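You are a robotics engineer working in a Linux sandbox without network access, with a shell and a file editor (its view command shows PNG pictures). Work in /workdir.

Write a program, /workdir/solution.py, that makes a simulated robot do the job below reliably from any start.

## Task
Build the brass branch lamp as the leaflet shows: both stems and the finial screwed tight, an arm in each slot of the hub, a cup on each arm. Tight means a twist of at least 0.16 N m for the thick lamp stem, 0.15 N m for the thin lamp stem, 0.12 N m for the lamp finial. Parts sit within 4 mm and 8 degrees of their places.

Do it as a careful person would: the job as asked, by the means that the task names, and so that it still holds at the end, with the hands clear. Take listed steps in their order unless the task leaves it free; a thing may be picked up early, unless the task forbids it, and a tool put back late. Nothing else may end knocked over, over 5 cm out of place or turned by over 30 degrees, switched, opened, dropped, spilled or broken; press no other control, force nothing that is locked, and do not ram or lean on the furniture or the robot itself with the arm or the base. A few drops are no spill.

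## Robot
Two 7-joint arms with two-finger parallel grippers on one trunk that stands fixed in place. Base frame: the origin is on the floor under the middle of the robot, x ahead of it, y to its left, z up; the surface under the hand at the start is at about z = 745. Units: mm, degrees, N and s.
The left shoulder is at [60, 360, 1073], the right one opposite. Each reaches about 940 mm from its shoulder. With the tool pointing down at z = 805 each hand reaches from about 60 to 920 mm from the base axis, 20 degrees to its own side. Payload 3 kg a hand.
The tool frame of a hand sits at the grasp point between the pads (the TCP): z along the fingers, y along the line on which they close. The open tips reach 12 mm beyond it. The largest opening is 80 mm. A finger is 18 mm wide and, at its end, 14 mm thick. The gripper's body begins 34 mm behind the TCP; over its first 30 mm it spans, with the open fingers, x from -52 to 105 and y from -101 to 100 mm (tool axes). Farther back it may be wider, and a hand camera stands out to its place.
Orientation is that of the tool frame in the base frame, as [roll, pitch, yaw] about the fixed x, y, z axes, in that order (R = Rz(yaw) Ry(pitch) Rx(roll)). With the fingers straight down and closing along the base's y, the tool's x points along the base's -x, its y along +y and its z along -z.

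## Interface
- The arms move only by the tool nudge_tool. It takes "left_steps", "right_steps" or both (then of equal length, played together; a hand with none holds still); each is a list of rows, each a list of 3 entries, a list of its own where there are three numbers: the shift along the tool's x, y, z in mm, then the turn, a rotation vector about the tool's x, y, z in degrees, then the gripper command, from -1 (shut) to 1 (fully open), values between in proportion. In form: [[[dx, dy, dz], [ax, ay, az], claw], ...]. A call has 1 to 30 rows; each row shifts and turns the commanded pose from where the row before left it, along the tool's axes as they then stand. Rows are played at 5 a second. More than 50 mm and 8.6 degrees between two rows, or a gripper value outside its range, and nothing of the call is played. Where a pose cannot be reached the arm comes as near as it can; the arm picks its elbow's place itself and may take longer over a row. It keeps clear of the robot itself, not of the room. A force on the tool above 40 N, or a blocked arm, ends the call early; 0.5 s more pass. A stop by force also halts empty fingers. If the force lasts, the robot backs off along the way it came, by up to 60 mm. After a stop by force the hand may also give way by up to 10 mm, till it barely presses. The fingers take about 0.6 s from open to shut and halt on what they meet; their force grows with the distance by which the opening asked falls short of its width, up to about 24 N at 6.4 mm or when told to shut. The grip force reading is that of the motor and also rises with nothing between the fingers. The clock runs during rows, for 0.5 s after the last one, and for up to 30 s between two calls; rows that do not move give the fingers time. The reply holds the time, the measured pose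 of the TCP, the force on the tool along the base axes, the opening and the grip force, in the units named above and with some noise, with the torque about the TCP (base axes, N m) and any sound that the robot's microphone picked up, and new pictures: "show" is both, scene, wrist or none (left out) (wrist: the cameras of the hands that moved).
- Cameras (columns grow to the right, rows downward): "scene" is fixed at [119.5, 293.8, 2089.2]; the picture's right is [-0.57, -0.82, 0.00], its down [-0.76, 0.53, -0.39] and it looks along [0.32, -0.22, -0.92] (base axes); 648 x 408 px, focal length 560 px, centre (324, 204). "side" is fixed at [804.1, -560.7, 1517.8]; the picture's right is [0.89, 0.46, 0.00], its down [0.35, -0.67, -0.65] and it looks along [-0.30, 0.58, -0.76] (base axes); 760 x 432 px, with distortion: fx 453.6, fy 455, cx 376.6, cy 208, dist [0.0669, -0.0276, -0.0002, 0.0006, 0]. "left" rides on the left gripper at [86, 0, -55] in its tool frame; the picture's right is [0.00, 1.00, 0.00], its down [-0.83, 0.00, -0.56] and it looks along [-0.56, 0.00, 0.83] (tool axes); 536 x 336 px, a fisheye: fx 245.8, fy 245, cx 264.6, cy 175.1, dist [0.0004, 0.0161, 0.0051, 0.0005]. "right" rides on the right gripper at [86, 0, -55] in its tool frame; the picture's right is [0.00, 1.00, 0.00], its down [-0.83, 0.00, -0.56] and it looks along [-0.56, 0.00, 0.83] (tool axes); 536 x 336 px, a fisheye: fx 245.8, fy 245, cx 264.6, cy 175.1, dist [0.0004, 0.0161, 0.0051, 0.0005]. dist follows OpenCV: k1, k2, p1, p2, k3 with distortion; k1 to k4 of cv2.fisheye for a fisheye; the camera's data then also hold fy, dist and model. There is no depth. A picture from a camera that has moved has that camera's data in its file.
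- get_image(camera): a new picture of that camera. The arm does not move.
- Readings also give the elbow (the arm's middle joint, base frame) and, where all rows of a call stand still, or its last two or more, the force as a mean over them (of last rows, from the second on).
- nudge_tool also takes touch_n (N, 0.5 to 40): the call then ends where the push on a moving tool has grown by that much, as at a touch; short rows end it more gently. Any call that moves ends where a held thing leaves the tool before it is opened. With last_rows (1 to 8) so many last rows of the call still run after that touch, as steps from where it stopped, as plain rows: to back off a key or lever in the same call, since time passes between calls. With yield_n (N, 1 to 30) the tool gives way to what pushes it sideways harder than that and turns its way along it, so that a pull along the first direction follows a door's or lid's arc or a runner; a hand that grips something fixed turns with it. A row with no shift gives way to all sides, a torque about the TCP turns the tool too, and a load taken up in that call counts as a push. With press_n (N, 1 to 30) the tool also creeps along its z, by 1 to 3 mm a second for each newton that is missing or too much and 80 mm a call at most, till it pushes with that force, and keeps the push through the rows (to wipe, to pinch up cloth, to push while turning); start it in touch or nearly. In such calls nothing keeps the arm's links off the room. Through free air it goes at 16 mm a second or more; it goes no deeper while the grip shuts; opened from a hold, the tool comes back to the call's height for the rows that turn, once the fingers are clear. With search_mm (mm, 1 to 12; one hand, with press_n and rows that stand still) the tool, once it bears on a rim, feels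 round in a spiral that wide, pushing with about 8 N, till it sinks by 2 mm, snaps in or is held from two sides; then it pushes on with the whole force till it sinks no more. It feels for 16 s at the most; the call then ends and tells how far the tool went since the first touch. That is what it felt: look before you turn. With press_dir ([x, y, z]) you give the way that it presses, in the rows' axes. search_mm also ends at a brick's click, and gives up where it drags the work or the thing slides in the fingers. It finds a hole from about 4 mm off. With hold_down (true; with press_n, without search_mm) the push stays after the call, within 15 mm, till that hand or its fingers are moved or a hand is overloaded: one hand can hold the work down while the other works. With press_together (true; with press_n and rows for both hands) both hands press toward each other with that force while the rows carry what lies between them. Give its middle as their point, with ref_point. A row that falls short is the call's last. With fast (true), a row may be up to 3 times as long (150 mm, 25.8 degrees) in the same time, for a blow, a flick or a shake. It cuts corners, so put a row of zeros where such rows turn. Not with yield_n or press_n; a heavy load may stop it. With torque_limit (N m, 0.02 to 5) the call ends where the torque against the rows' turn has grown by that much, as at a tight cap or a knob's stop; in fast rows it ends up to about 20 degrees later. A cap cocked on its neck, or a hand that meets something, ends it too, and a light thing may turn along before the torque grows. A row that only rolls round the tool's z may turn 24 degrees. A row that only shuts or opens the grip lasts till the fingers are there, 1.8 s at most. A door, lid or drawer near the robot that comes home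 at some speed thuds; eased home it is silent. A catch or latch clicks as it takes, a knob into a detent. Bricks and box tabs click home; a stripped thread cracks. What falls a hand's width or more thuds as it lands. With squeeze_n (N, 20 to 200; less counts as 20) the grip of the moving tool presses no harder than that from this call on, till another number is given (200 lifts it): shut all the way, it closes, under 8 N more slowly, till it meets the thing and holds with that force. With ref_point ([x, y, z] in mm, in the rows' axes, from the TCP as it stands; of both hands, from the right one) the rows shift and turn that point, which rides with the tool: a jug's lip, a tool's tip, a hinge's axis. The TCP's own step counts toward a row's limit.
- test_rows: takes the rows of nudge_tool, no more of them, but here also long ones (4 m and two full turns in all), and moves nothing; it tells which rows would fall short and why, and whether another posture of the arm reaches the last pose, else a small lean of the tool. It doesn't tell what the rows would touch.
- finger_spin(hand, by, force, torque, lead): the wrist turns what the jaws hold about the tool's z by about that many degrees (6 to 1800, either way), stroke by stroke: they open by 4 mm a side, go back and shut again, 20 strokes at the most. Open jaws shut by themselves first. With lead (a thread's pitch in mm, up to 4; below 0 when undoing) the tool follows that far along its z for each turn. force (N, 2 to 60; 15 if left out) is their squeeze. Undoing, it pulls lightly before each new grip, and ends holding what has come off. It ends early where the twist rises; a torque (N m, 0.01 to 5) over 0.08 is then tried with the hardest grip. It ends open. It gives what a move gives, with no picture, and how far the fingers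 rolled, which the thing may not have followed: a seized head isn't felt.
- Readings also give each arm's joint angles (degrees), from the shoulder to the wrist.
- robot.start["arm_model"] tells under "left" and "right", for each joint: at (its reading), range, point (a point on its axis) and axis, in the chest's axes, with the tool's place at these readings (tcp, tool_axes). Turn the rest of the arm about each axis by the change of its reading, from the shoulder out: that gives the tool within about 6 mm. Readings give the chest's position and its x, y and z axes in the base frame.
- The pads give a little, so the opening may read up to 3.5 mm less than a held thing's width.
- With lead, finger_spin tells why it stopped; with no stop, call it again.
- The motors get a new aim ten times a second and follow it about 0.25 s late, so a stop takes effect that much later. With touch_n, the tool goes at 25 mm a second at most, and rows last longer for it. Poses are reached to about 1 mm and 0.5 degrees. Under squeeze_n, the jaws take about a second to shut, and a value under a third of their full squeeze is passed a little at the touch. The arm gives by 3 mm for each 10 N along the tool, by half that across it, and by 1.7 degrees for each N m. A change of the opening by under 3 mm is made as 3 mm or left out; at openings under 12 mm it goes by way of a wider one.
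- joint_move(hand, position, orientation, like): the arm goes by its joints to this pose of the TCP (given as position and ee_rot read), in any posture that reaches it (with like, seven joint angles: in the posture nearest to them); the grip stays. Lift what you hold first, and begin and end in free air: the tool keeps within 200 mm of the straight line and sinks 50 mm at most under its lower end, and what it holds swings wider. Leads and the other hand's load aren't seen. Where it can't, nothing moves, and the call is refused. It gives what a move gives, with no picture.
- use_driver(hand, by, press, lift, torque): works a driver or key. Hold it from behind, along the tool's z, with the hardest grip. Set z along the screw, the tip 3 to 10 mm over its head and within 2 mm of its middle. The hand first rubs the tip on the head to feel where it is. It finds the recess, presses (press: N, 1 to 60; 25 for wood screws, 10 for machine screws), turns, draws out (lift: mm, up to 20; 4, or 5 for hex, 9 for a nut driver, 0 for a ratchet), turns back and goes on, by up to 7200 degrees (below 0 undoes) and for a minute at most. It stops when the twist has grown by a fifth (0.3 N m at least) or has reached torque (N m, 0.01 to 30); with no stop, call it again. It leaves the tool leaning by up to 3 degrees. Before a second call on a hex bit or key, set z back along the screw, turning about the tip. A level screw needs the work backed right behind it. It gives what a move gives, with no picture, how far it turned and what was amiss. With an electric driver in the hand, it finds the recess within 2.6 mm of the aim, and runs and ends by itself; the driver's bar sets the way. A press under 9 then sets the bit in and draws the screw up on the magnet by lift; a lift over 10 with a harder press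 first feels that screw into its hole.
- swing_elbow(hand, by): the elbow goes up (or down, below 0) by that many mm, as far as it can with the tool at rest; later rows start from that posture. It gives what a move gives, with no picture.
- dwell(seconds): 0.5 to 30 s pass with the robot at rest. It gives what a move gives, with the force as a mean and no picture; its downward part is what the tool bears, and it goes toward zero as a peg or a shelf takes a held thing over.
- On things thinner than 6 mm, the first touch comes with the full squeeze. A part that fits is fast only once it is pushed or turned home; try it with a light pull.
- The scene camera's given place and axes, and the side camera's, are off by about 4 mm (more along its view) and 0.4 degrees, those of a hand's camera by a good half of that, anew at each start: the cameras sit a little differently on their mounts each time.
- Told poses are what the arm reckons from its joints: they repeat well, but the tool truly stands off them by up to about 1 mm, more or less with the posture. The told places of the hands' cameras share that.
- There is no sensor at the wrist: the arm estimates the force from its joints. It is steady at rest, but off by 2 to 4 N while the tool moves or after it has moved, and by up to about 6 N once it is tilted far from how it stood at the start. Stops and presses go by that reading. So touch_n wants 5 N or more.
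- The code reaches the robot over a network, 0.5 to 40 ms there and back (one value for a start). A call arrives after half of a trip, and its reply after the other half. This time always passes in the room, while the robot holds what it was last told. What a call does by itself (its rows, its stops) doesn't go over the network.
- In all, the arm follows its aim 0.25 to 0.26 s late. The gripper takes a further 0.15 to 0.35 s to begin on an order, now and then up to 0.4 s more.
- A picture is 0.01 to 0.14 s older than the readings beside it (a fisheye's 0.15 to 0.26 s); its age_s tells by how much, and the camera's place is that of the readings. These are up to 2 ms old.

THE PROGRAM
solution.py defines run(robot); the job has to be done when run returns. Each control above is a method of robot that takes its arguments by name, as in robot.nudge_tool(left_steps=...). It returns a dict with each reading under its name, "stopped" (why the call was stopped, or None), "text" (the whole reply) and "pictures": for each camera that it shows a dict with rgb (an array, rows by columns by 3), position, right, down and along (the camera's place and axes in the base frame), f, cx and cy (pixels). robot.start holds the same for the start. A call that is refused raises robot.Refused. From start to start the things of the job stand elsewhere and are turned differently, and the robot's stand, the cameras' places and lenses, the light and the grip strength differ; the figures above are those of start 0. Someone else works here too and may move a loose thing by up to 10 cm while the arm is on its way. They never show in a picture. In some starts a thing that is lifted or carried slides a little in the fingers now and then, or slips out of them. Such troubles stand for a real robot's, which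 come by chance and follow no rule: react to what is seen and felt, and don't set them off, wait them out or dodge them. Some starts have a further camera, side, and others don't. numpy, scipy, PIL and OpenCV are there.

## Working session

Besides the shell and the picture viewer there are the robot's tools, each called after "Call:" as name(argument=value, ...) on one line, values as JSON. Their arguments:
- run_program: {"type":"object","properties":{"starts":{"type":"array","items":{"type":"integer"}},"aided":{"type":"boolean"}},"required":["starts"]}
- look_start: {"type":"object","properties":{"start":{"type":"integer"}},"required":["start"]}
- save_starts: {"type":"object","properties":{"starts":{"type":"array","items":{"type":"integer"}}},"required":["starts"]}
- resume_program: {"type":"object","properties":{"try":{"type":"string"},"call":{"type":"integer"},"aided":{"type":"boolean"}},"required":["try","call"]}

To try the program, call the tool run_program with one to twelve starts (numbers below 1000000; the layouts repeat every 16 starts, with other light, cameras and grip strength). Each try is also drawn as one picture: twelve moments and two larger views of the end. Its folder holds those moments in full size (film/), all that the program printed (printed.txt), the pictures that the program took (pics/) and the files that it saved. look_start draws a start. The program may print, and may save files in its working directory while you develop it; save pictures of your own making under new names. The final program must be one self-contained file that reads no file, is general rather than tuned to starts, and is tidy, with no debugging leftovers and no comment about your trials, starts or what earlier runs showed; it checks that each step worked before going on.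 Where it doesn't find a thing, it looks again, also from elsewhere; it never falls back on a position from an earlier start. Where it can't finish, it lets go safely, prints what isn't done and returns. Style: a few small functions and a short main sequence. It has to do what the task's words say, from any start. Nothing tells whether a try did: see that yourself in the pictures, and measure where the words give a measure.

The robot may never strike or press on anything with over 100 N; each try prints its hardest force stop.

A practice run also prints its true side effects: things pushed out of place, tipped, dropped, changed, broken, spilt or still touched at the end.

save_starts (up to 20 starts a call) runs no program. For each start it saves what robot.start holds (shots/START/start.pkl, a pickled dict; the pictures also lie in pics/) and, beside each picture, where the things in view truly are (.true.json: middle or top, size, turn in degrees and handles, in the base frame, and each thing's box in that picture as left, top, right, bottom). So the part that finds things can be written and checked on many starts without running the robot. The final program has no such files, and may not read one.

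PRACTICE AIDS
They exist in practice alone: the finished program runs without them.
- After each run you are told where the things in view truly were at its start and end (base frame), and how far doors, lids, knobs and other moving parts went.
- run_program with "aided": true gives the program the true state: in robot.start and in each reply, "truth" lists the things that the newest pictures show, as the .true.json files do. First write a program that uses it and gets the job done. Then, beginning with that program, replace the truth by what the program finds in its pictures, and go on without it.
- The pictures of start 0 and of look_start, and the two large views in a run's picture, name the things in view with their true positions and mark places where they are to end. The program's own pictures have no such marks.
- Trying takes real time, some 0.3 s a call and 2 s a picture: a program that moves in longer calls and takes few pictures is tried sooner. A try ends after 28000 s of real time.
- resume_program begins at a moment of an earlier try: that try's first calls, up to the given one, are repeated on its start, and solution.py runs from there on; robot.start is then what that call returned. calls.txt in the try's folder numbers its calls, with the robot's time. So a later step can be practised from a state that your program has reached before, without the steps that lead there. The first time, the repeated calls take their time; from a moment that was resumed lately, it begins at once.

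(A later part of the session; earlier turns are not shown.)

```bash
cd /workdir && cat src/j_carry.py src/k_fit.py
```

```text
# ---------------------------------------------------------------- taking and passing parts

def close_on(hand, part, hold):
    """Shuts the fingers on a part; tells whether they hold it as meant."""
    hand.grip(0)
    log("  width", hand.width, "nominal", part.shape.widths[hold])  #DEV
    return abs(hand.width - part.shape.widths[hold]) < 2.5 + 0.05 * hand.width


def take(hand, part, hold, ideal):
    """Records a part in the hand, squared by the pads; ideal is where the tool would be for an exact grasp."""
    off = inverse(ideal) @ hand.pose
    grasp = part.shape.grasps[hold] @ shift(off[0, 3], 0, off[2, 3]) @ turn(Y, rotation_vector(off)[1])
    part.put(hand.pose @ inverse(grasp), hand)
    hand.part, hand.hold = part, hold


def check_hold(hand, views):
    """Measures how the part sits in the fingers."""
    part = hand.part
    if hand.empty:
        raise Trouble(f"the {part.shape.name} has slipped out")
    alone = all(view.hand is hand for view in views)   # its own camera judges distance badly, and tells only of a clear slide
    result = locate(part.shape, part.pose, views, [1 if alone else 2, 0.6, 2.5, 2, 4, 1.5], hand.pose)
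    change = inverse(hand.pose) @ result.pose @ inverse(part.pose) @ hand.pose  #DEV
    log("  hold", part.shape.name, "support %.2f" % result.support, result.merit, "change", change[:3, 3], rotation_vector(change))  #DEV
    if result.support > 0.45 and not (alone and np.less(gap(result.pose @ hand.grasp, hand.pose), (3, 5)).all()):
        part.put(result.pose, hand)
    tru(part)  #DEV


def release(hand):
    """Opens the fingers where they are; returns the part that they held."""
    part, hand.part = hand.part, None
    if part:
        part.put(part.pose)
    if hand.opening < 1:
        hand.grip(hand.width + 2 * PLAY)
    return part


def let_go(hand):
    release(hand)
    hand.move(hand.aim @ BACK[2])


def pick(bench, choice, least=None):
    """Looks at the chosen part from close by, adjusts the grasp to it and lifts it; returns the hand."""
    hand, part, shape = choice.hand, choice.part, choice.part.shape
    log("pick", shape.name, hand.name, "hold", choice.hold, "cost %.1f" % choice.cost, brief(part.pose))  #DEV
    park(bench, hand.other)
    for _ in range(3):
        travel(bench, hand, choice.tool @ BACK[2], choice.joints)
        result = locate(shape, part.pose, [hand.look()], FLAT)
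        log("  see support %.2f" % result.support, "moved", gap(result.pose, part.pose))  #DEV
        part.put(result.pose)
        tru(part)  #DEV
        choice = result.support > 0.55 and best_pick(bench, [hand], [part], least, choice)
        if not choice:
            raise Trouble(f"the {shape.name} is not where it was")
        if np.less(gap(hand.pose, choice.tool @ BACK[2]), (20, 20)).all():
            break
    width = shape.widths[choice.hold]
    hand.opening = min(width + 2 * PLAY, 80)
    hand.move(choice.tool @ BACK[1], 12)
    low = bench.tip_height(choice.tool[None], np.array([width]))[0] < 1.5
    short = hand.feel(choice.tool @ shift(z=1.5 * low), 3)
    log("  short %.1f" % short, "low", low)  #DEV
    if short > 4.5 or not close_on(hand, part, choice.hold):
        let_go(hand)
        raise Trouble(f"the {shape.name} was not gripped")
    bench.loose.remove(part)
    take(hand, part, choice.hold, part.pose @ choice.turn @ shape.grasps[choice.hold])
    hand.move(shift(z=35) @ hand.aim, 12)
    check_hold(hand, [hand.look()])
    return hand


def meeting(bench, giver, least):
    """The best way for the other hand to take a part over: its grasp, and both hands' poses and joint angles."""
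    taker, shape, places = giver.other, giver.part.shape, meeting_places(bench)
    after = crowding(shape, giver.grasp, giver.width) + least[taker]
    first, giving = bench.rate(giver, (places @ giver.grasp)[:, None] @ BACK[[2, 0]], giver.width, giver.part)
    first += giver.effort(giving[:, 1])
    places, first, giving = (column[np.argsort(first)[:40]] for column in (places, first, giving[:, 1]))
    options = []
    for index in np.argsort(after, None)[:6]:
        turned, hold = np.unravel_index(index, after.shape)
        grasp = shape.turns[turned] @ shape.grasps[hold]
        second, taking = bench.rate(taker, (places @ grasp)[:, None] @ BACK[[0, 2]], shape.widths[hold], giver.part)
        cost = first + second + after[turned, hold] + taker.effort(taking[:, 1])
        options += [(cost[i], hold, grasp, places[i], giving[i], taking[i]) for i in np.flatnonzero(np.isfinite(cost))]
    for cost, hold, grasp, place, giving, taking in sorted(options, key=lambda option: option[0]):
        arms = ball_room(taker.chain.links(taking), giver.balls(giving)).min()
        if min(arms, ball_room(giver.chain.links(giving[None]), taker.balls(taking[0]))[0]) > 10:
            log("handover", giver.name, "to hold", hold, "cost %.1f" % cost, brief(place))  #DEV
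            return hold, grasp, place, giving, taking[1]


def hand_over(bench, giver, hold, grasp, place, giving, taking):
    taker, part = giver.other, giver.part
    park(bench, taker)
    travel(bench, giver, place @ giver.grasp, giving)
    travel(bench, taker, part.pose @ grasp @ BACK[2], taking)
    check_hold(giver, [giver.look(), taker.look()])
    if np.isinf(crowding(part.shape, giver.grasp, giver.width)[:, hold].min()):
        raise Trouble(f"the {part.shape.name} has slid in the fingers")
    taker.opening = min(part.shape.widths[hold] + 2 * PLAY, 80)
    taker.move(part.pose @ grasp @ shift(z=-45), 8)
    if taker.feel(part.pose @ grasp) > 3 or not close_on(taker, part, hold):
        let_go(taker)
        raise Trouble(f"the {part.shape.name} was not handed over")
    ideal = part.pose @ grasp
    release(giver)
    take(taker, part, hold, ideal)
    giver.move(giver.aim @ BACK[2])
    check_hold(taker, [giver.look(), taker.look()])


def put_down(bench, hand, taker=None):
    """Sets the held part down in a free spot of the board; with a taker, in one where that hand can pick it up."""
    part, shape = hand.part, hand.part.shape
    spots = np.array([(x, y) for x in range(-110, 111, 22) for y in range(-350, 351, 25)]) + bench.board
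    free = cKDTree(bench.obstacles(part)[:, :2]).query(spots)[0] - norm(shape.cloud - shape.middle).max()
    spots = spots[np.argsort(norm(spots - (400, 0 if taker else hand.pose[1, 3])) - 20 * np.minimum(free, 25))[:16]]
    rests = [shift(*-apply(rest, shape.middle)[:2], -apply(rest, shape.cloud)[:, 2].min()) @ rest for rest in shape.rests]
    places = (shift(*spots.T, BOARD)[:, None, None] @ yaws(45)[:, None] @ np.array(rests)).reshape(-1, 4, 4)
    places = places[((places @ hand.grasp)[:, 2, 2] < -0.6) & (bench.tip_height(places @ hand.grasp, np.full(len(places), hand.width)) > -3)]
    tools = places @ hand.grasp
    cost, joints = bench.rate(hand, np.stack([tools @ BACK[2], tools, shift(z=40) @ tools], 1), hand.width, part)
    if taker:
        cost += np.minimum(bench.rate(taker, (places @ shape.grasps[0])[:, None] @ BACK, shape.widths[0], part)[0], 50)
    if np.isinf(cost.min(initial=np.inf)):
        raise Trouble(f"there is no place for the {shape.name}")
    best = np.argmin(cost + 3 * tools[:, 2, 2])
    log("put down", brief(places[best]), cost[best])  #DEV
    park(bench, hand.other)
    travel(bench, hand, shift(z=40) @ tools[best], joints[best, 2])
    hand.feel(shift(z=-2) @ tools[best], 3)
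    part.put(places[best])
    bench.loose.append(part)
    let_go(hand)


def fetch(bench, shape, goal):
    """Gets a part into a hand, and into a grasp, that can seat it at the goal."""
    direct, least = prospects(bench, shape, goal)
    log("fetch", shape.name, brief(goal), "direct", [cost[shape.seating] for cost in direct.values()])  #DEV
    for _ in range(8):
        hand = next((hand for hand in bench.hands if hand.part), None)
        if not hand:
            choice = next_pick(bench, shape, least)
            hand = pick(bench, choice, least if choice.part.shape is shape else None)
        if hand.part.shape is not shape:
            put_down(bench, hand)
            continue
        now = np.inf
        if shape.seating[hand.hold] and hand.grasp[2, 2] < (-0.98 if shape.thread else 0):
            now = seating_ways(bench, hand, shape, goal, hand.grasp[None], hand.width)[0][0]
        passed = (passes(bench, shape)[hand][hand.hold] + least[hand.other]).min()
        relayed = relay_cost(shape, direct)[hand.hold]
        if now <= min(passed, relayed) + 2 and np.isfinite(now):
            return hand
        way = passed < relayed and meeting(bench, hand, least)
        if way:
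            hand_over(bench, hand, *way)
        else:
            put_down(bench, hand, min(direct, key=lambda other: direct[other].min()))
    raise Trouble(f"no hand can seat the {shape.name}")


# ---------------------------------------------------------------- looking at the lamp

def fit_lamp(bench, views, doubt, pivot):
    """Where these views show the lamp as a whole."""
    foot = bench.lamp[0]
    outline = Outline([apply(inverse(foot.pose) @ part.pose, piece) for part in bench.lamp for piece in part.shape.pieces])
    result = locate(outline, foot.pose, views, doubt, pivot)
    log("  lamp", views[0].hand.name, "support %.2f" % result.support, result.merit, "moved", (result.pose - foot.pose)[:3, 3], "to", result.pose[:2, 3])  #DEV
    if result.support < 0.4:
        raise Trouble("the lamp is not where it was")
    return result.pose


def find_lamp(bench, views):
    """Corrects where the lamp stands."""
    bench.lamp[0].put(fit_lamp(bench, views, [4, 4, 0.01, 0.01, 0.01, 0.01], bench.lamp[0].pose))


def aligned(bench, view):
    """A view, corrected by the lamp in it: the two arms reckon their places a little differently."""
    view.told = bench.lamp[0].pose @ inverse(fit_lamp(bench, [view], [2, 2, 1, 0.15, 0.15, 0.15], view.frame)) @ view.told
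    return view


def find_slots(hub, views):
    """Corrects how the hub is turned."""
    fits = [fit(SLOTS, hub.pose @ turn(Z, yaw), views, [0.3, 0.3, 0.05, 0.01, 0.01, 6], hub.pose) for yaw in range(-30, 31, 12)]
    best = max(fits, key=lambda result: result.merit)
    log("  slots", [(round(f.support, 2), round(rotation_vector(inverse(hub.pose) @ f.pose)[2], 1)) for f in fits])  #DEV
    hub.put(hub.pose @ turn(Z, rotation_vector(inverse(hub.pose) @ best.pose)[2]), hub.carrier)
    tru(hub)  #DEV


def height_over(part, goal):
    return apply(part.pose - goal, part.shape.tip)[2]


def is_seated(part, goal, views):
    """Measures a part on the lamp and tells whether it sits where it belongs."""
    doubt = [0.4, 0.4, 3, 0.7, 1.5, 1] if part.shape is ARM else [0.4, 0.4, 3, 1.5, 1.5, 8]
    guess = shift(z=np.clip(height_over(part, goal), 0, part.shape.entry)) @ goal
    result = locate(part.shape, guess, views, doubt, guess @ shift(*part.shape.tip))
    off = inverse(goal) @ result.pose
    log("  seated?", part.shape.name, "support %.2f" % result.support, result.merit, off[:3, 3], rotation_vector(off))  #DEV
    seated = result.support > 0.4 and abs(off[2, 3]) < 3 and off[2, 2] > 0.993
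    part.put(goal if seated and part.shape is not ARM else result.pose, part.carrier)
    tru(part)  #DEV
    return seated


def look_at_lamp(bench):
    """Looks at the lamp from both sides."""
    views = []
    for hand, heading in zip(bench.hands, (-60, 60)):
        eye = apply(bench.lamp[0].pose @ turn(Z, heading), (-165, 0, 255))
        views += peek_from(bench, hand, eye, heading, 42)
    find_lamp(bench, views)
    return views


def watch(bench, hand, way):
    """Brings the other hand to where its camera sees from the side what this one seats; returns that view in a list."""
    watcher, tip = hand.other, apply(way[1] @ hand.part.offset, hand.part.shape.tip)
    if watcher.width < 75:
        watcher.grip(80)
    tools = sights(tip, range(0, 360, 15), (10, 20, 30), (160, 190, 220, 260), (-5, 10, 24))
    tools = tools[tools[:, 2, 2] < -0.62]
    rays = (tools @ MOUNT)[:, :3, 3] - tip
    distances, rays = norm(rays), rays / norm(rays)[:, None]
    beams = as_balls(tip + rays[:, None] * np.arange(15, 150, 9)[:, None])
    clear = ball_room(beams, np.vstack([hand_balls(way[1], hand.width), *(as_balls(part.cloud[::2]) for part in bench.lamp)]))
    costs = distances / 60 + 4 * rays[:, 2] + 5 * (rays @ way[1, :3, 0]) ** 2 + np.clip(12 - clear, 0, None) / 2
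    body = np.vstack([as_balls(apply(tool, BODY_SKIN[::7]), 22) for tool in way])
    return peek(bench, watcher, tools, costs, np.vstack([body, hand.balls() + [0, 0, 0, 15]]))


# ---------------------------------------------------------------- seating parts

SWEEP = np.array([(x, y * way, 0) for x, way in ((0, 1), (0.6, -1), (-0.6, 1)) for y in (1, 0, -1)] + [(0, 0, 0)])


def rocked(shape, place, angle):
    """A part's pose, turned about its tip so that the outer end of an arm comes up."""
    return place @ shift(*shape.tip) @ turn(Y, -angle) @ shift(*-shape.tip)


def insert(hand, goal, side_view, radius):
    """Aims the held part and feels for the way onto its carrier; tells whether it has gone in."""
    part, shape = hand.part, hand.part.shape
    aim = rocked(shape, goal, 2 * (shape is ARM))   # an arm jams if its outer end hangs down
    hand.move(aim @ shift(4 * (shape is ARM), 0, shape.entry + HOVER) @ hand.grasp, 15)
    check_hold(hand, side_view())
    hand.aim = between(hand.aim, hand.pose, 0.5)
    hand.play([shift(z=shape.entry + 2) @ aim @ hand.grasp])
    target = shift(z=max(shape.entry - 6, shape.thread - 0.5)) @ aim @ hand.grasp
    short = hand.feel(target, 2)
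    if short > 1.2:
        hand.play(shift(*(radius * SWEEP @ goal[:3, :3].T + max(short - 1.5, 0) * Z).T) @ target)
        hand.feel(target, 2)
    log("  short %.1f, then at %.1f" % (short, height_over(part, goal)))  #DEV
    check_hold(hand, side_view())
    log("  tip off", apply(inverse(goal) @ part.pose, shape.tip) - shape.tip, "entry", shape.entry)  #DEV
    return height_over(part, goal) < shape.entry - (0.4 if shape.thread else 3)


def press_home(hand, goal):
    """Pushes a part that has gone in the rest of the way down, and rocks it where it jams."""
    part = hand.part
    for _ in range(3 if part.shape is ARM else 1):
        if hand.feel(shift(z=-height_over(part, goal) - 1) @ hand.aim, 2, 9) < 2:
            break
        hand.play([rocked(part.shape, part.pose, 2.5) @ hand.grasp])
    log("  pressed to %.1f" % height_over(part, goal))  #DEV


def settle(hand, goal, side_view):
    """Presses the held part home and lets go, and grips it again while it is seen to stay high; tells whether it sits."""
    part = hand.part
    for attempt in range(3):
        press_home(hand, goal)
        release(hand)
        if is_seated(part, goal, side_view()):
            return True
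        if attempt == 2 or not close_on(hand, part, hand.hold):
            return False
        hand.part = part
        part.put(part.pose, hand)
        hand.play([rocked(part.shape, part.pose, 3 * (part.shape is ARM)) @ hand.grasp])


def screw(bench, hand, goal):
    """Screws the held part down its stud; tells whether, after some turns, the twist rose above what it needs."""
    part, turned = release(hand), 0
    park(bench, hand.other)
    heading = np.degrees(np.arctan2(hand.pose[1, 1], hand.pose[0, 1])) - 90
    hand.move(pose(position=(*goal[:2, 3], hand.pose[2, 3])) @ turn(Z, heading) @ DOWN)
    for margin in (1.5, 1.5, 1.5, 1.25, 1.1):   # a weak grip slips before the larger margin is reached
        reply = hand.read(hand.robot.finger_spin(hand=hand.name, by=1440, force=15, torque=margin * part.shape.twist, lead=1.25))
        hand.aim, hand.opening = hand.pose, float(hand.width)
        turned += abs(reply["fingers rolled"])
        if "rose to the torque" in reply["text"] and turned > 600:
            part.put(goal)
            return True
        if "hold nothing" in reply["text"]:
            break
    return False


def seat(bench, hand, carrier, offset):
    """Seats the held part on its carrier, under the eye of the other hand, and lets go of it."""
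    part, shape = hand.part, hand.part.shape
    _, goals, ways, joints = seating_ways(bench, hand, shape, carrier.pose @ offset, hand.grasp[None], hand.width)
    offset = inverse(carrier.pose) @ goals[0]
    log("seat", shape.name, hand.name, brief(goals[0]))  #DEV
    park(bench, hand.other)
    travel(bench, hand, ways[0, 0], joints[0])
    views = [hand.look()]
    find_lamp(bench, views)
    check_hold(hand, views)
    side = [aligned(bench, view) for view in watch(bench, hand, ways[0])]
    check_hold(hand, views + side)
    if carrier.shape is ARM:
        is_seated(carrier, carrier.pose, views + side)
    goal = carrier.pose @ offset

    def side_view():
        return [aligned(bench, hand.other.look()) if side else hand.look()]

    if not any(insert(hand, goal, side_view, radius) for radius in (1.5, 2.2, 1.2)):
        raise Trouble(f"the {shape.name} does not go in")
    seated = screw(bench, hand, goal) if shape.thread else settle(hand, goal, side_view)
    part.put(part.pose, carrier if seated else None)
    (bench.lamp if seated else bench.loose).append(part)
    let_go(hand)
    if not seated:
        raise Trouble(f"the {shape.name} does not sit right")
```

```bash
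cd /workdir && cat src/l_main.py; cat build.py; cat devlog.py; cat mock.py; cat diag.py; cat alldiag.sh; ls -la v | tail -20; ps aux | grep python | head
```

```text
# ---------------------------------------------------------------- the job

def recover(bench):
    """After trouble: frees the hands and looks round again."""
    for hand in bench.hands:
        if hand.part and hand.empty:
            hand.part = None
        if not hand.part and hand.opening < 1:
            hand.grip(hand.width + 2 * PLAY)
        balls = np.vstack([bench.obstacles(hand.part), hand.other.balls()])
        if hand.pose[2, 3] < BOARD + 50 or hand_room(hand.pose[None], hand.width, balls)[0] < 25:
            hand.feel(shift(z=45) @ hand.aim if hand.part else hand.aim @ BACK[2], 10, 12)
    survey(bench)


def mount(bench, shape, carrier, offset):
    """Mounts a part at an offset from its carrier, in a few attempts; tells whether it sits there."""
    for attempt in range(5):
        try:
            if attempt:
                recover(bench)
            seat(bench, fetch(bench, shape, carrier.pose @ offset), carrier, offset)
            return True
        except Trouble as trouble:
            print(f"{shape.name}: {trouble}")
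            log("TROUBLE", trouble)  #DEV
    return False


def draw_near(bench, hand):
    """Slides the lamp by its thick stem toward the robot, if its far side would be out of reach."""
    foot = bench.lamp[0]
    moves = np.array([(-x, y, 0) for x in range(0, 46, 15) for y in (-20, 0, 20) if np.hypot(x, y) < 48])
    others = cKDTree(np.vstack([part.cloud for part in bench.loose] + [BLOCKS[:, :3] + (*bench.board, 0)])[:, :2])
    ends = foot.pose[:2, 3] + moves[:, :2]
    room = others.query(ends)[0]
    move = moves[np.argmin(np.maximum(ends[:, 0], 650) + norm(moves) / 20 - np.minimum(room, 110) / 3 + 99 * (room < 74))]
    log("draw near", move)  #DEV
    if move[0]:
        hand.feel(hand.aim @ inverse(BACK[2]), 10)
        hand.grip(0)
        hand.move(shift(*move) @ hand.aim, 5)
        foot.put(shift(*move) @ foot.pose)
        let_go(hand)


def best_hub_turn(bench, stem):
    """The hub's offset from the thick stem at which the hands reach its slots most easily."""
    hubs = shift(z=HUB.seat) @ turn(Z, np.arange(0, 72, 6))
    tools = (stem.pose @ hubs)[:, None, None] @ IN_SLOTS[:, None] @ ARM.grasps[1:3]
    awkward = np.min([hand.chain.reach((shift(z=up) @ tools).reshape(-1, 4, 4))[1] for hand in bench.hands for up in [30]], 0)
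    cost = np.minimum(awkward.reshape(tools.shape[:3]).min(2), 20).sum(1)
    log("hub turn", cost)  #DEV
    return hubs[np.argmin(cost + np.roll(cost, 1) + np.roll(cost, -1))]


def build_column(bench):
    for shape in COLUMN[len(bench.lamp) - 1:]:
        carrier = bench.lamp[-1]
        offset = best_hub_turn(bench, carrier) if shape is HUB else shift(z=shape.seat)
        if not mount(bench, shape, carrier, offset):
            raise Trouble(f"the {shape.name} is not mounted")
        if shape is THICK:
            draw_near(bench, min(bench.hands, key=lambda hand: gap(hand.pose, carrier.pose)[0]))
        checkpoint(bench)  #DEV


def vacant(bench, shape, places):
    return [(carrier, offset) for carrier, offset in places
            if not any(gap(part.pose, carrier.pose @ offset)[0] < 25 for part in bench.mounted(shape))]


def build_branches(bench):
    hub = bench.mounted(HUB)[0]
    find_slots(hub, look_at_lamp(bench))
    for carrier, offset in vacant(bench, ARM, sorted(product([hub], IN_SLOTS), key=lambda slot: -(hub.pose @ slot[1])[0, 3])):
        mount(bench, ARM, carrier, offset)
        checkpoint(bench)  #DEV
    for carrier, offset in vacant(bench, CUP, [(arm, PIN @ shift(z=CUP.seat)) for arm in sorted(bench.mounted(ARM), key=lambda arm: -arm.pose[1, 3])]):
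        mount(bench, CUP, carrier, offset)
        checkpoint(bench)  #DEV


def run(robot):
    warnings.simplefilter("ignore")
    bench = Bench(robot)
    survey(bench)
    finish(bench)


def finish(bench):
    try:
        build_column(bench)
        build_branches(bench)
    except Trouble as trouble:
        print("Not done:", trouble)
    for hand in bench.hands:
        park(bench, hand)
    print("mounted", len(bench.lamp))
"""python3 build.py dev|final [extra.py]  -> solution.py"""
import glob,sys,re
mode=sys.argv[1]
files=sorted(glob.glob('/workdir/src/*.py'))
if mode=='final':
    text=''.join(l for f in files for l in open(f) if '#DEV' not in l)
else:
    text=open(files[0]).read()+open('/workdir/devlog.py').read()+''.join(open(f).read() for f in files[1:])
    for f in sys.argv[2:]+['/workdir/x_wrap.py']: text+='\n'+open(f).read()
compile(text,'solution.py','exec')
open('/workdir/solution.py','w').write(text); print(len(text.split('\n')),'lines')
np.set_printoptions(precision=1,suppress=True,linewidth=190)
import sys; LOG=sys.stdout if globals().get('LOGNAME')=='/dev/stdout' else open(globals().get('LOGNAME','log.txt'),'w')
CALLS=[0]; LASTTRUTH=[[]]
def log(*a): print(*a,file=LOG,flush=True)
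def brief(T):
    return '%s yaw %.1f tilt %.1f'%(np.round(T[:3,3],1),np.degrees(np.arctan2(T[1,0],T[0,0])),np.degrees(np.arccos(np.clip(T[2,2],-1,1))))
def log_reply(h,r):
    if r is h.robot.start: return
    CALLS[0]+=1
    if r.get('truth'): LASTTRUTH[0]=r['truth']
    extra=[l for l in r['text'].split('\n') if not l.startswith(('left_','right_','chest','t:','stopped')) and 'joints allow' not in l and 'picture' not in l and not l.startswith('truth')]
    log('    #%d %s t%.1f'%(CALLS[0],h.name[0],r['t']),h.pose[:3,3],r[h.name+'_ee_rot'],'F',h.force,'M',r[h.name+'_wrist_torque'],'w',h.width,r[h.name+'_grasp_force'],'q',h.joints.round().astype(int),'PIC' if r.get('pictures') else '',(r['stopped'] or '')[:70],' | '.join(extra)[:300])
NPIC=[0]
def log_picture(h,p):
    CALLS[0]+=1; NPIC[0]+=1
    if p is None: return
    d=inverse(h.pose@MOUNT)@pose(np.transpose([p[x] for x in ("right","down","along")]),p["position"])
    log('    #%d %s PIC %d'%(CALLS[0],h.name[0],NPIC[0]),d[:3,3],np.round(10*rotation_vector(d)))
def tru(part,tag=''):
    c=apply(part.pose,part.shape.middle); k=part.shape.name.split()[0]
    ts=[t for t in LASTTRUTH[0] if k in t['name'].replace('lamp ','').split()]
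    t=min(ts,key=lambda t:norm(np.array(t['centre'])-c)) if ts else None
    log('  ',tag,part.shape.name,brief(part.pose),*(('| middle-truth',c-t['centre'],'true yaw',t['yaw'],'tilt',t['tilt']) if t else ()))
def log_bench(b):
    log('board',b.board)
    for p in b.lamp+b.loose: tru(p,'survey')
def checkpoint(b):
    import pickle
    names={id(p):i for i,p in enumerate(b.lamp)}
    st=dict(board=b.board,cams=[h.camera_error for h in b.hands],open=[h.opening for h in b.hands],loose=[(p.shape.name,p.pose) for p in b.loose],lamp=[(p.shape.name,p.offset,names.get(id(p.carrier))) for p in b.lamp],model=b.hands[0].robot.start['arm_model'])
    log('CHECKPOINT call',CALLS[0],'lamp',len(b.lamp))
    if globals().get('LOGNAME') is None: pickle.dump(st,open('state%d.pkl'%CALLS[0],'wb'))
"""kinematic mock: vision replaced by truth + noise"""
import sys,os
os.environ['LOGNAME_']=os.environ.get('MLOG','/workdir/v/mock.log')
import dev
from dev import *
dev.time=type('T',(),{'sleep':staticmethod(lambda s:None),'time':staticmethod(time.time)})
rng=np.random.default_rng(0)
SH={s.name:s for s in KIT}
class TP:
    def __init__(s,shape,T): s.shape=shape; s.T=T; s.by={}; s.fixed=False
def layout(n):
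    res=pickle.load(open('/workdir/v/res.pkl','rb')); n%=16
    tr=truth(n); bd=[(671,79),(671,79),(671,129),(571,79),(571,79),(571,79),(621,29),(671,79),(621,29),(671,-21),(571,29),(671,29),(571,129),(621,129),(571,79),(621,29)][n]
    if n in res: parts=[TP(SH[k],T) for k,T in res[n][1]]
    else:
        parts=[TP(FOOT,shift(bd[0]+20,bd[1],BOARD))]
        ref=[(k,T) for r in res.values() for k,T in r[1]]
        for t in tr:
            ks=[s for s in KIT if s.name.split()[0] in t['name'].replace('lamp ','').split() and s is not FOOT]
            if not ks: continue
            sh=ks[0]
            if t['tilt']<5 and sh is not ARM: T=turn(Z,t['yaw'])
            elif sh is ARM: T=turn(Z,t['yaw'])@(ARM.rests[0] if t['tilt']<5 else ARM.rests[1] if t['tilt']<20 else ARM.rests[2+len(parts)%2])
            else: T=turn(Z,t['yaw'])@sh.rests[1]
            c=apply(T,sh.middle); T=shift(*(np.array(t['centre'])-c))@T
            if not(sh is ARM and t['tilt']<5): T=shift(z=BOARD-apply(T,sh.cloud)[:,2].min())@T
            parts.append(TP(sh,T))
    return np.array(bd,float),parts
class Mock:
    class Refused(Exception): pass
    def __init__(s,n):
        s.start=pickle.load(open(f'/workdir/shots/{n%16}/start.pkl','rb')); s.board,s.parts=layout(n)
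        s.ch={k:Chain(s.start,k) for k in('left','right')}; s.q={k:c.at.copy() for k,c in s.ch.items()}
        s.aim={k:s.T(k) for k in s.ch}; s.w={k:80. for k in s.ch}; s.t=0; s.hits=[]; s.n=0; s.pics=0; s.hook=None
    def T(s,k): return s.ch[k].forward(s.q[k][None])[0][0]
    def reply(s,stopped=None,**x):
        r=dict(t=s.t,stopped=stopped,text='',pictures={}); s.n+=1
        for k in s.ch:
            T=s.T(k); r.update({k+'_position':T[:3,3].tolist(),k+'_ee_rot':Rotation.from_matrix(T[:3,:3]).as_euler('xyz',degrees=True).round(2).tolist(),k+'_joint angles':s.q[k].tolist(),k+'_grip_width':s.w[k],k+'_force':[0,0,0],k+'_wrist_torque':[0,0,0],k+'_grasp_force':0})
        r.update(x)
        if s.hook: s.hook(s)
        return r
    def track(s,k,G):
        c=s.ch[k]; q=s.q[k]
        for i in range(4):
            T,p,a=(x[0] for x in c.forward(q[None])); e=np.r_[(G-T)[:3,3]/300,np.radians(rotation_vector(G@inverse(T)))]
            J=np.hstack([np.cross(a,T[:3,3]-p)/300,a]).T
            q=q+np.degrees(J.T@np.linalg.solve(J@J.T+1e-4*np.eye(6),e))
            rg=np.array(s.start['arm_model'][k]['range']); q=np.clip(q,rg[:,0],rg[:,1])
        s.setq(k,q)
    def setq(s,k,q):
        s.q[k]=q; T=s.T(k)
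        for p in s.parts:
            if k in p.by and not p.fixed: p.T=T@p.by[k]
            elif k in p.by and p.shape is THICK:
                d=(T@p.by[k]-p.T)[:3,3]*[1,1,0]
                if norm(d)>3:
                    for o in s.parts:
                        if o.fixed or o.shape is FOOT: o.T=shift(*d)@o.T
        o='left' if k=='right' else 'right'
        things=[(p.shape.name,as_balls(apply(p.T,p.shape.cloud[::2]))) for p in s.parts if k not in p.by and norm(p.T[:3,3]-T[:3,3])<380]
        things+=[('fixed',np.vstack([BLOCKS,LEAFLET])+[*s.board,BOARD,0]),('other',np.vstack([s.ch[o].links(s.q[o][None])[0][:-2],hand_balls(s.T(o),s.w[o])[::2]]))]
        allb=np.vstack([b for _,b in things]); L=s.ch[k].links(q[None])
        if hand_room(T[None],s.w[k],allb,0)[0]<-0.8 or ball_room(L,allb[::3])[0]<0:
            for n,b in things:
                r=min(hand_room(T[None],s.w[k],b,0)[0],ball_room(L,b)[0])
                if r<-0.8 and not(n=='dish' and r>-1.5): s.hits.append((s.n+1,k[0],n,round(float(r),1)))
        z=apply(T,np.vstack([BODY_CORNERS,finger_points(s.w[k],FINGER_CORNERS)]))[:,2].min()
        if z<TABLE-2: s.hits.append((s.n+1,k[0],'floor',round(z-BOARD,1)))
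    def claw(s,k,w):
        T=s.T(k)
        for p in s.parts:
            if k in p.by and w>s.w[k]:
                del p.by[k]
        if w<s.w[k]:
            for p in s.parts:
                l=apply(inverse(T)@p.T,p.shape.cloud[norm(p.shape.cloud[:,:2])<(9.5 if p.shape is DISH and s.w[k]<50 else 999)]); l=l[(abs(l[:,0])<9)&(l[:,2]<12)&(l[:,2]>-7)&(abs(l[:,1])<s.w[k]/2+1)]
                if len(l)>2 and np.ptp(l[:,1])>w: w=np.ptp(l[:,1]); p.by[k]=inverse(T)@p.T
        s.w[k]=w
    def nudge_tool(s,left_steps=None,right_steps=None,fast=False,touch_n=None,**x):
        k='left' if left_steps else 'right'; rows=left_steps or right_steps; assert 0<len(rows)<=30
        for d,a,g in rows:
            roll=abs(a[0])+abs(a[1])<.01
            assert norm(d)<=(150 if fast else 50) and norm(a)<=(25.8 if fast else 24 if roll else 8.6) and -1<=g<=1,(d,a,g)
            w=(g+1)*40
            if abs(w-s.w[k])>.1 and not(w<s.w[k] and any(k in p.by for p in s.parts)): s.claw(k,w); s.t+=.6*(norm(d)==0)
            s.aim[k]=s.aim[k]@shift(*d)@turn(np.array(a,float)); s.t+=max(.2,norm(d)/25 if touch_n else 0)
            if norm(d)+norm(a)>0: s.track(k,s.aim[k])
        s.t+=.5; g=gap(s.T(k),s.aim[k])
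        if g[0]>2 or g[1]>2: s.hits.append((s.n+1,k[0],'short',np.round(g,1)))
        r=s.reply()
        return r
    def joint_move(s,hand,position,orientation,like):
        G=pose(Rotation.from_euler('xyz',orientation,degrees=True).as_matrix(),position); q0=s.q[hand]; q=np.array(like)
        g=gap(s.ch[hand].forward(q[None])[0][0],G); assert g[0]<60 and g[1]<30,g
        q=s.ch[hand].solve(G[None],q)[0][0]
        s.t+=.7+max(abs(q-q0).max()/42,norm(G[:3,3]-s.T(hand)[:3,3])/250)
        for qq in np.linspace(q0,q,3+int(abs(q-q0).max()/6))[1:]: s.setq(hand,qq)
        s.track(hand,G); s.aim[hand]=G
        return s.reply()
    def get_image(s,camera): s.t+=.3; s.pics+=1; return s.reply(pictures={camera:None})
    def finger_spin(s,hand,**k):
        s.t+=120; T=s.T(hand); p=min(s.parts,key=lambda p:norm(apply(p.T,p.shape.grasps[0][:3,3])-T[:3,3])); p.fixed=True
        d=shift(z=-p.shape.thread+.5); p.T=d@p.T; s.aim[hand]=d@T; s.track(hand,s.aim[hand]); return s.reply(text='twist rose to the torque',**{'fingers rolled':1100})
    def dwell(s,seconds): s.t+=seconds+.5; return s.reply()
def patch(m):
    dev.View=lambda p,h,*a:type('V',(),dict(told=np.eye(4),frame=np.eye(4),hand=h))(); dev.find_board=lambda v:m.board; dev.landmarks=lambda b:[]; dev.calibrate=lambda *a:np.zeros((3,6)); dev.Brass=lambda *a:None
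    def mounted(p): return p.fixed or p.T[2,3]>800
    dev.search=lambda brass,views,shape,count,*a:[p.T for p in m.parts if p.shape is shape and not p.by and not mounted(p)][:count]
    def fit(shape,guess,views,doubt,pivot=None,*a,**k):
        if shape is SLOTS: return Fit(guess,.9,50-gap(guess,[p for p in m.parts if p.shape is HUB][0].T)[1]%72)
        sh=shape if isinstance(shape,Shape) else FOOT
        p=min((p for p in m.parts if p.shape is sh),key=lambda p:norm(apply(p.T-guess,sh.middle)))
        if norm(apply(p.T-guess,sh.middle))>15: return Fit(guess,.1,0)
        T=p.T
        if sh is FOOT: T=pose(guess[:3,:3],T[:3,3])
        elif sh is not ARM:
            d=inverse(T)@guess; T=T@turn(Z,np.degrees(np.arctan2(d[1,0],d[0,0])))
        return Fit(T,.9,50)
    dev.fit=dev.locate=fit
if __name__=='__main__':
    for n in map(int,sys.argv[1:]):
        m=Mock(n); patch(m); dev.CALLS[0]=0; dev.log('=========== start',n); t=time.time()
        print('--- start',n,m.board); dev.run(m)
        hits={}
        for h in m.hits: hits[h[:3]]=h[3] if h[2]=='short' else min(hits.get(h[:3],0),h[3])
        print('   sim %.0f s, calls %d, pics %d, real %.0f s'%(m.t,m.n,m.pics,time.time()-t),hits)
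"""mock up to the first trouble, then explain"""
import mock,sys,dev,traceback
from mock import *
def which(bench,hand,tool,q,w,without,play=0):
    out=[]
    things=[(p.shape.name+('*' if p in bench.lamp else ''),as_balls(p.cloud)) for p in bench.loose+bench.lamp if p is not without]+[('blocks',BLOCKS+[*bench.board,BOARD,0]),('leaflet',LEAFLET+[*bench.board,BOARD,0]),('other',hand.other.balls())]
    L=hand.chain.links(q[None])
    for n,b in things:
        a,c=hand_room(tool[None],w,b,play)[0],ball_room(L,b)[0]
        if min(a,c)<14: out.append('%s %s%.0f'%(n,'hand' if a<c else 'link',min(a,c)))
    return out
def stop(bench):
    raise SystemExit
dev.recover=stop
_t=dev.travel
def travel(bench,hand,goal,joints):
    try: _t(bench,hand,goal,joints)
    except Trouble:
        print(' caller',traceback.extract_stack()[-2].name,hand.name,hand.part and hand.part.shape.name,'\n from',brief(hand.pose),hand.joints.round(),which(bench,hand,hand.pose,hand.joints,hand.width,None),'\n to  ',brief(goal),joints.round(),which(bench,hand,goal,joints,hand.width,None),'\n other',brief(hand.other.pose),'lamp',bench.lamp[0].pose[:2,3]); raise
dev.travel=travel
_b=dev.next_pick
def next_pick(bench,shape,least):
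    try: return _b(bench,shape,least)
    except Trouble:
        parts=[p for p in bench.loose if p.shape is shape]; hands=bench.hands; earlier=None
        print(' lamp',bench.lamp[0].pose[:2,3],len(bench.lamp),'least',[np.isfinite(v).sum() for v in least.values()],'earlier',earlier is not None)
        for part in parts:
            print(' part',brief(part.pose)); tools,cost,holds,turns=approaches(bench,part)
            for hand in hands:
                q,aw=hand.chain.reach(tools); ok=np.isfinite(aw); w=part.shape.widths[holds]
                r=np.full(len(tools),-99.); r[ok]=bench.room(hand,tools[ok],q[ok],w[ok],bench.obstacles(part))
                for i in np.argsort(-r)[:2]:
                    if ok[i]: print('   ',hand.name,'hold',holds[i],'least %.0f room %.1f'%(least[hand][holds[i]],r[i]),which(bench,hand,tools[i],q[i],w[i],part,PLAY))
                print('   ',hand.name,'reachable',ok.sum(),'of',len(ok))
        raise
dev.next_pick=next_pick
for n in map(int,sys.argv[1:]):
    t=time.time(); m=Mock(n); patch(m); dev.CALLS[0]=0; print('--- start',n,m.board)
    try: dev.run(m)
    except SystemExit: pass
    print('  sim %.0f cpu %.0f'%(m.t,time.time()-t),{h[:3]:h[3] for h in sorted(m.hits,key=lambda h:-np.min(h[3]))})
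export OMP_NUM_THREADS=1 OPENBLAS_NUM_THREADS=1
(MLOG=v/m1.log python3 diag.py ${1:-0 1 2 3 4 5 6 7} > v/o1.txt 2>&1 &  MLOG=v/m2.log python3 diag.py ${2:-8 9 10 11 12 13 14 15} > v/o2.txt 2>&1; wait); cat v/o1.txt v/o2.txt | sed 's/  */ /g' | cut -c1-200
-rw-r--r-- 1 agent agent 1840043 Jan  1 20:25 all_right_1.png
-rw-r--r-- 1 agent agent 3009420 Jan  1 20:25 all_scene_0.png
-rw-r--r-- 1 agent agent 3263113 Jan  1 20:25 all_scene_1.png
-rw-r--r-- 1 agent agent 3556810 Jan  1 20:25 all_side_0.png
-rw-r--r-- 1 agent agent 3579016 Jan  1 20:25 all_side_1.png
-rw-r--r-- 1 agent agent    2681 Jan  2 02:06 alldiag.txt
-rw-r--r-- 1 agent agent    2684 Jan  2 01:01 allmock.txt
-rw-r--r-- 1 agent agent    7308 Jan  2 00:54 b.bak
-rw-r--r-- 1 agent agent 2257318 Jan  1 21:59 b.png
-rw-r--r-- 1 agent agent   40888 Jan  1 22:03 ba.pkl
-rw-r--r-- 1 agent agent 1130461 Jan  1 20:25 leaf.png
-rw-r--r-- 1 agent agent 1131571 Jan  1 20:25 left0.png
-rw-r--r-- 1 agent agent  680609 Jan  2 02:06 m1.log
-rw-r--r-- 1 agent agent  568936 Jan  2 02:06 m2.log
-rw-r--r-- 1 agent agent   88345 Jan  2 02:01 mock.log
-rw-r--r-- 1 agent agent     777 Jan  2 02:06 o1.txt
-rw-r--r-- 1 agent agent    2010 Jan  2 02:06 o2.txt
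-rw-r--r-- 1 agent agent   33292 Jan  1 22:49 res.pkl
-rw-r--r-- 1 agent agent 1059637 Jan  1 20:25 side0.png
-rw-r--r-- 1 agent agent    2035 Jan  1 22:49 t1.log
agent     6509  0.0  0.0   4320  2640 ?        S    02:07   0:00 grep python
```

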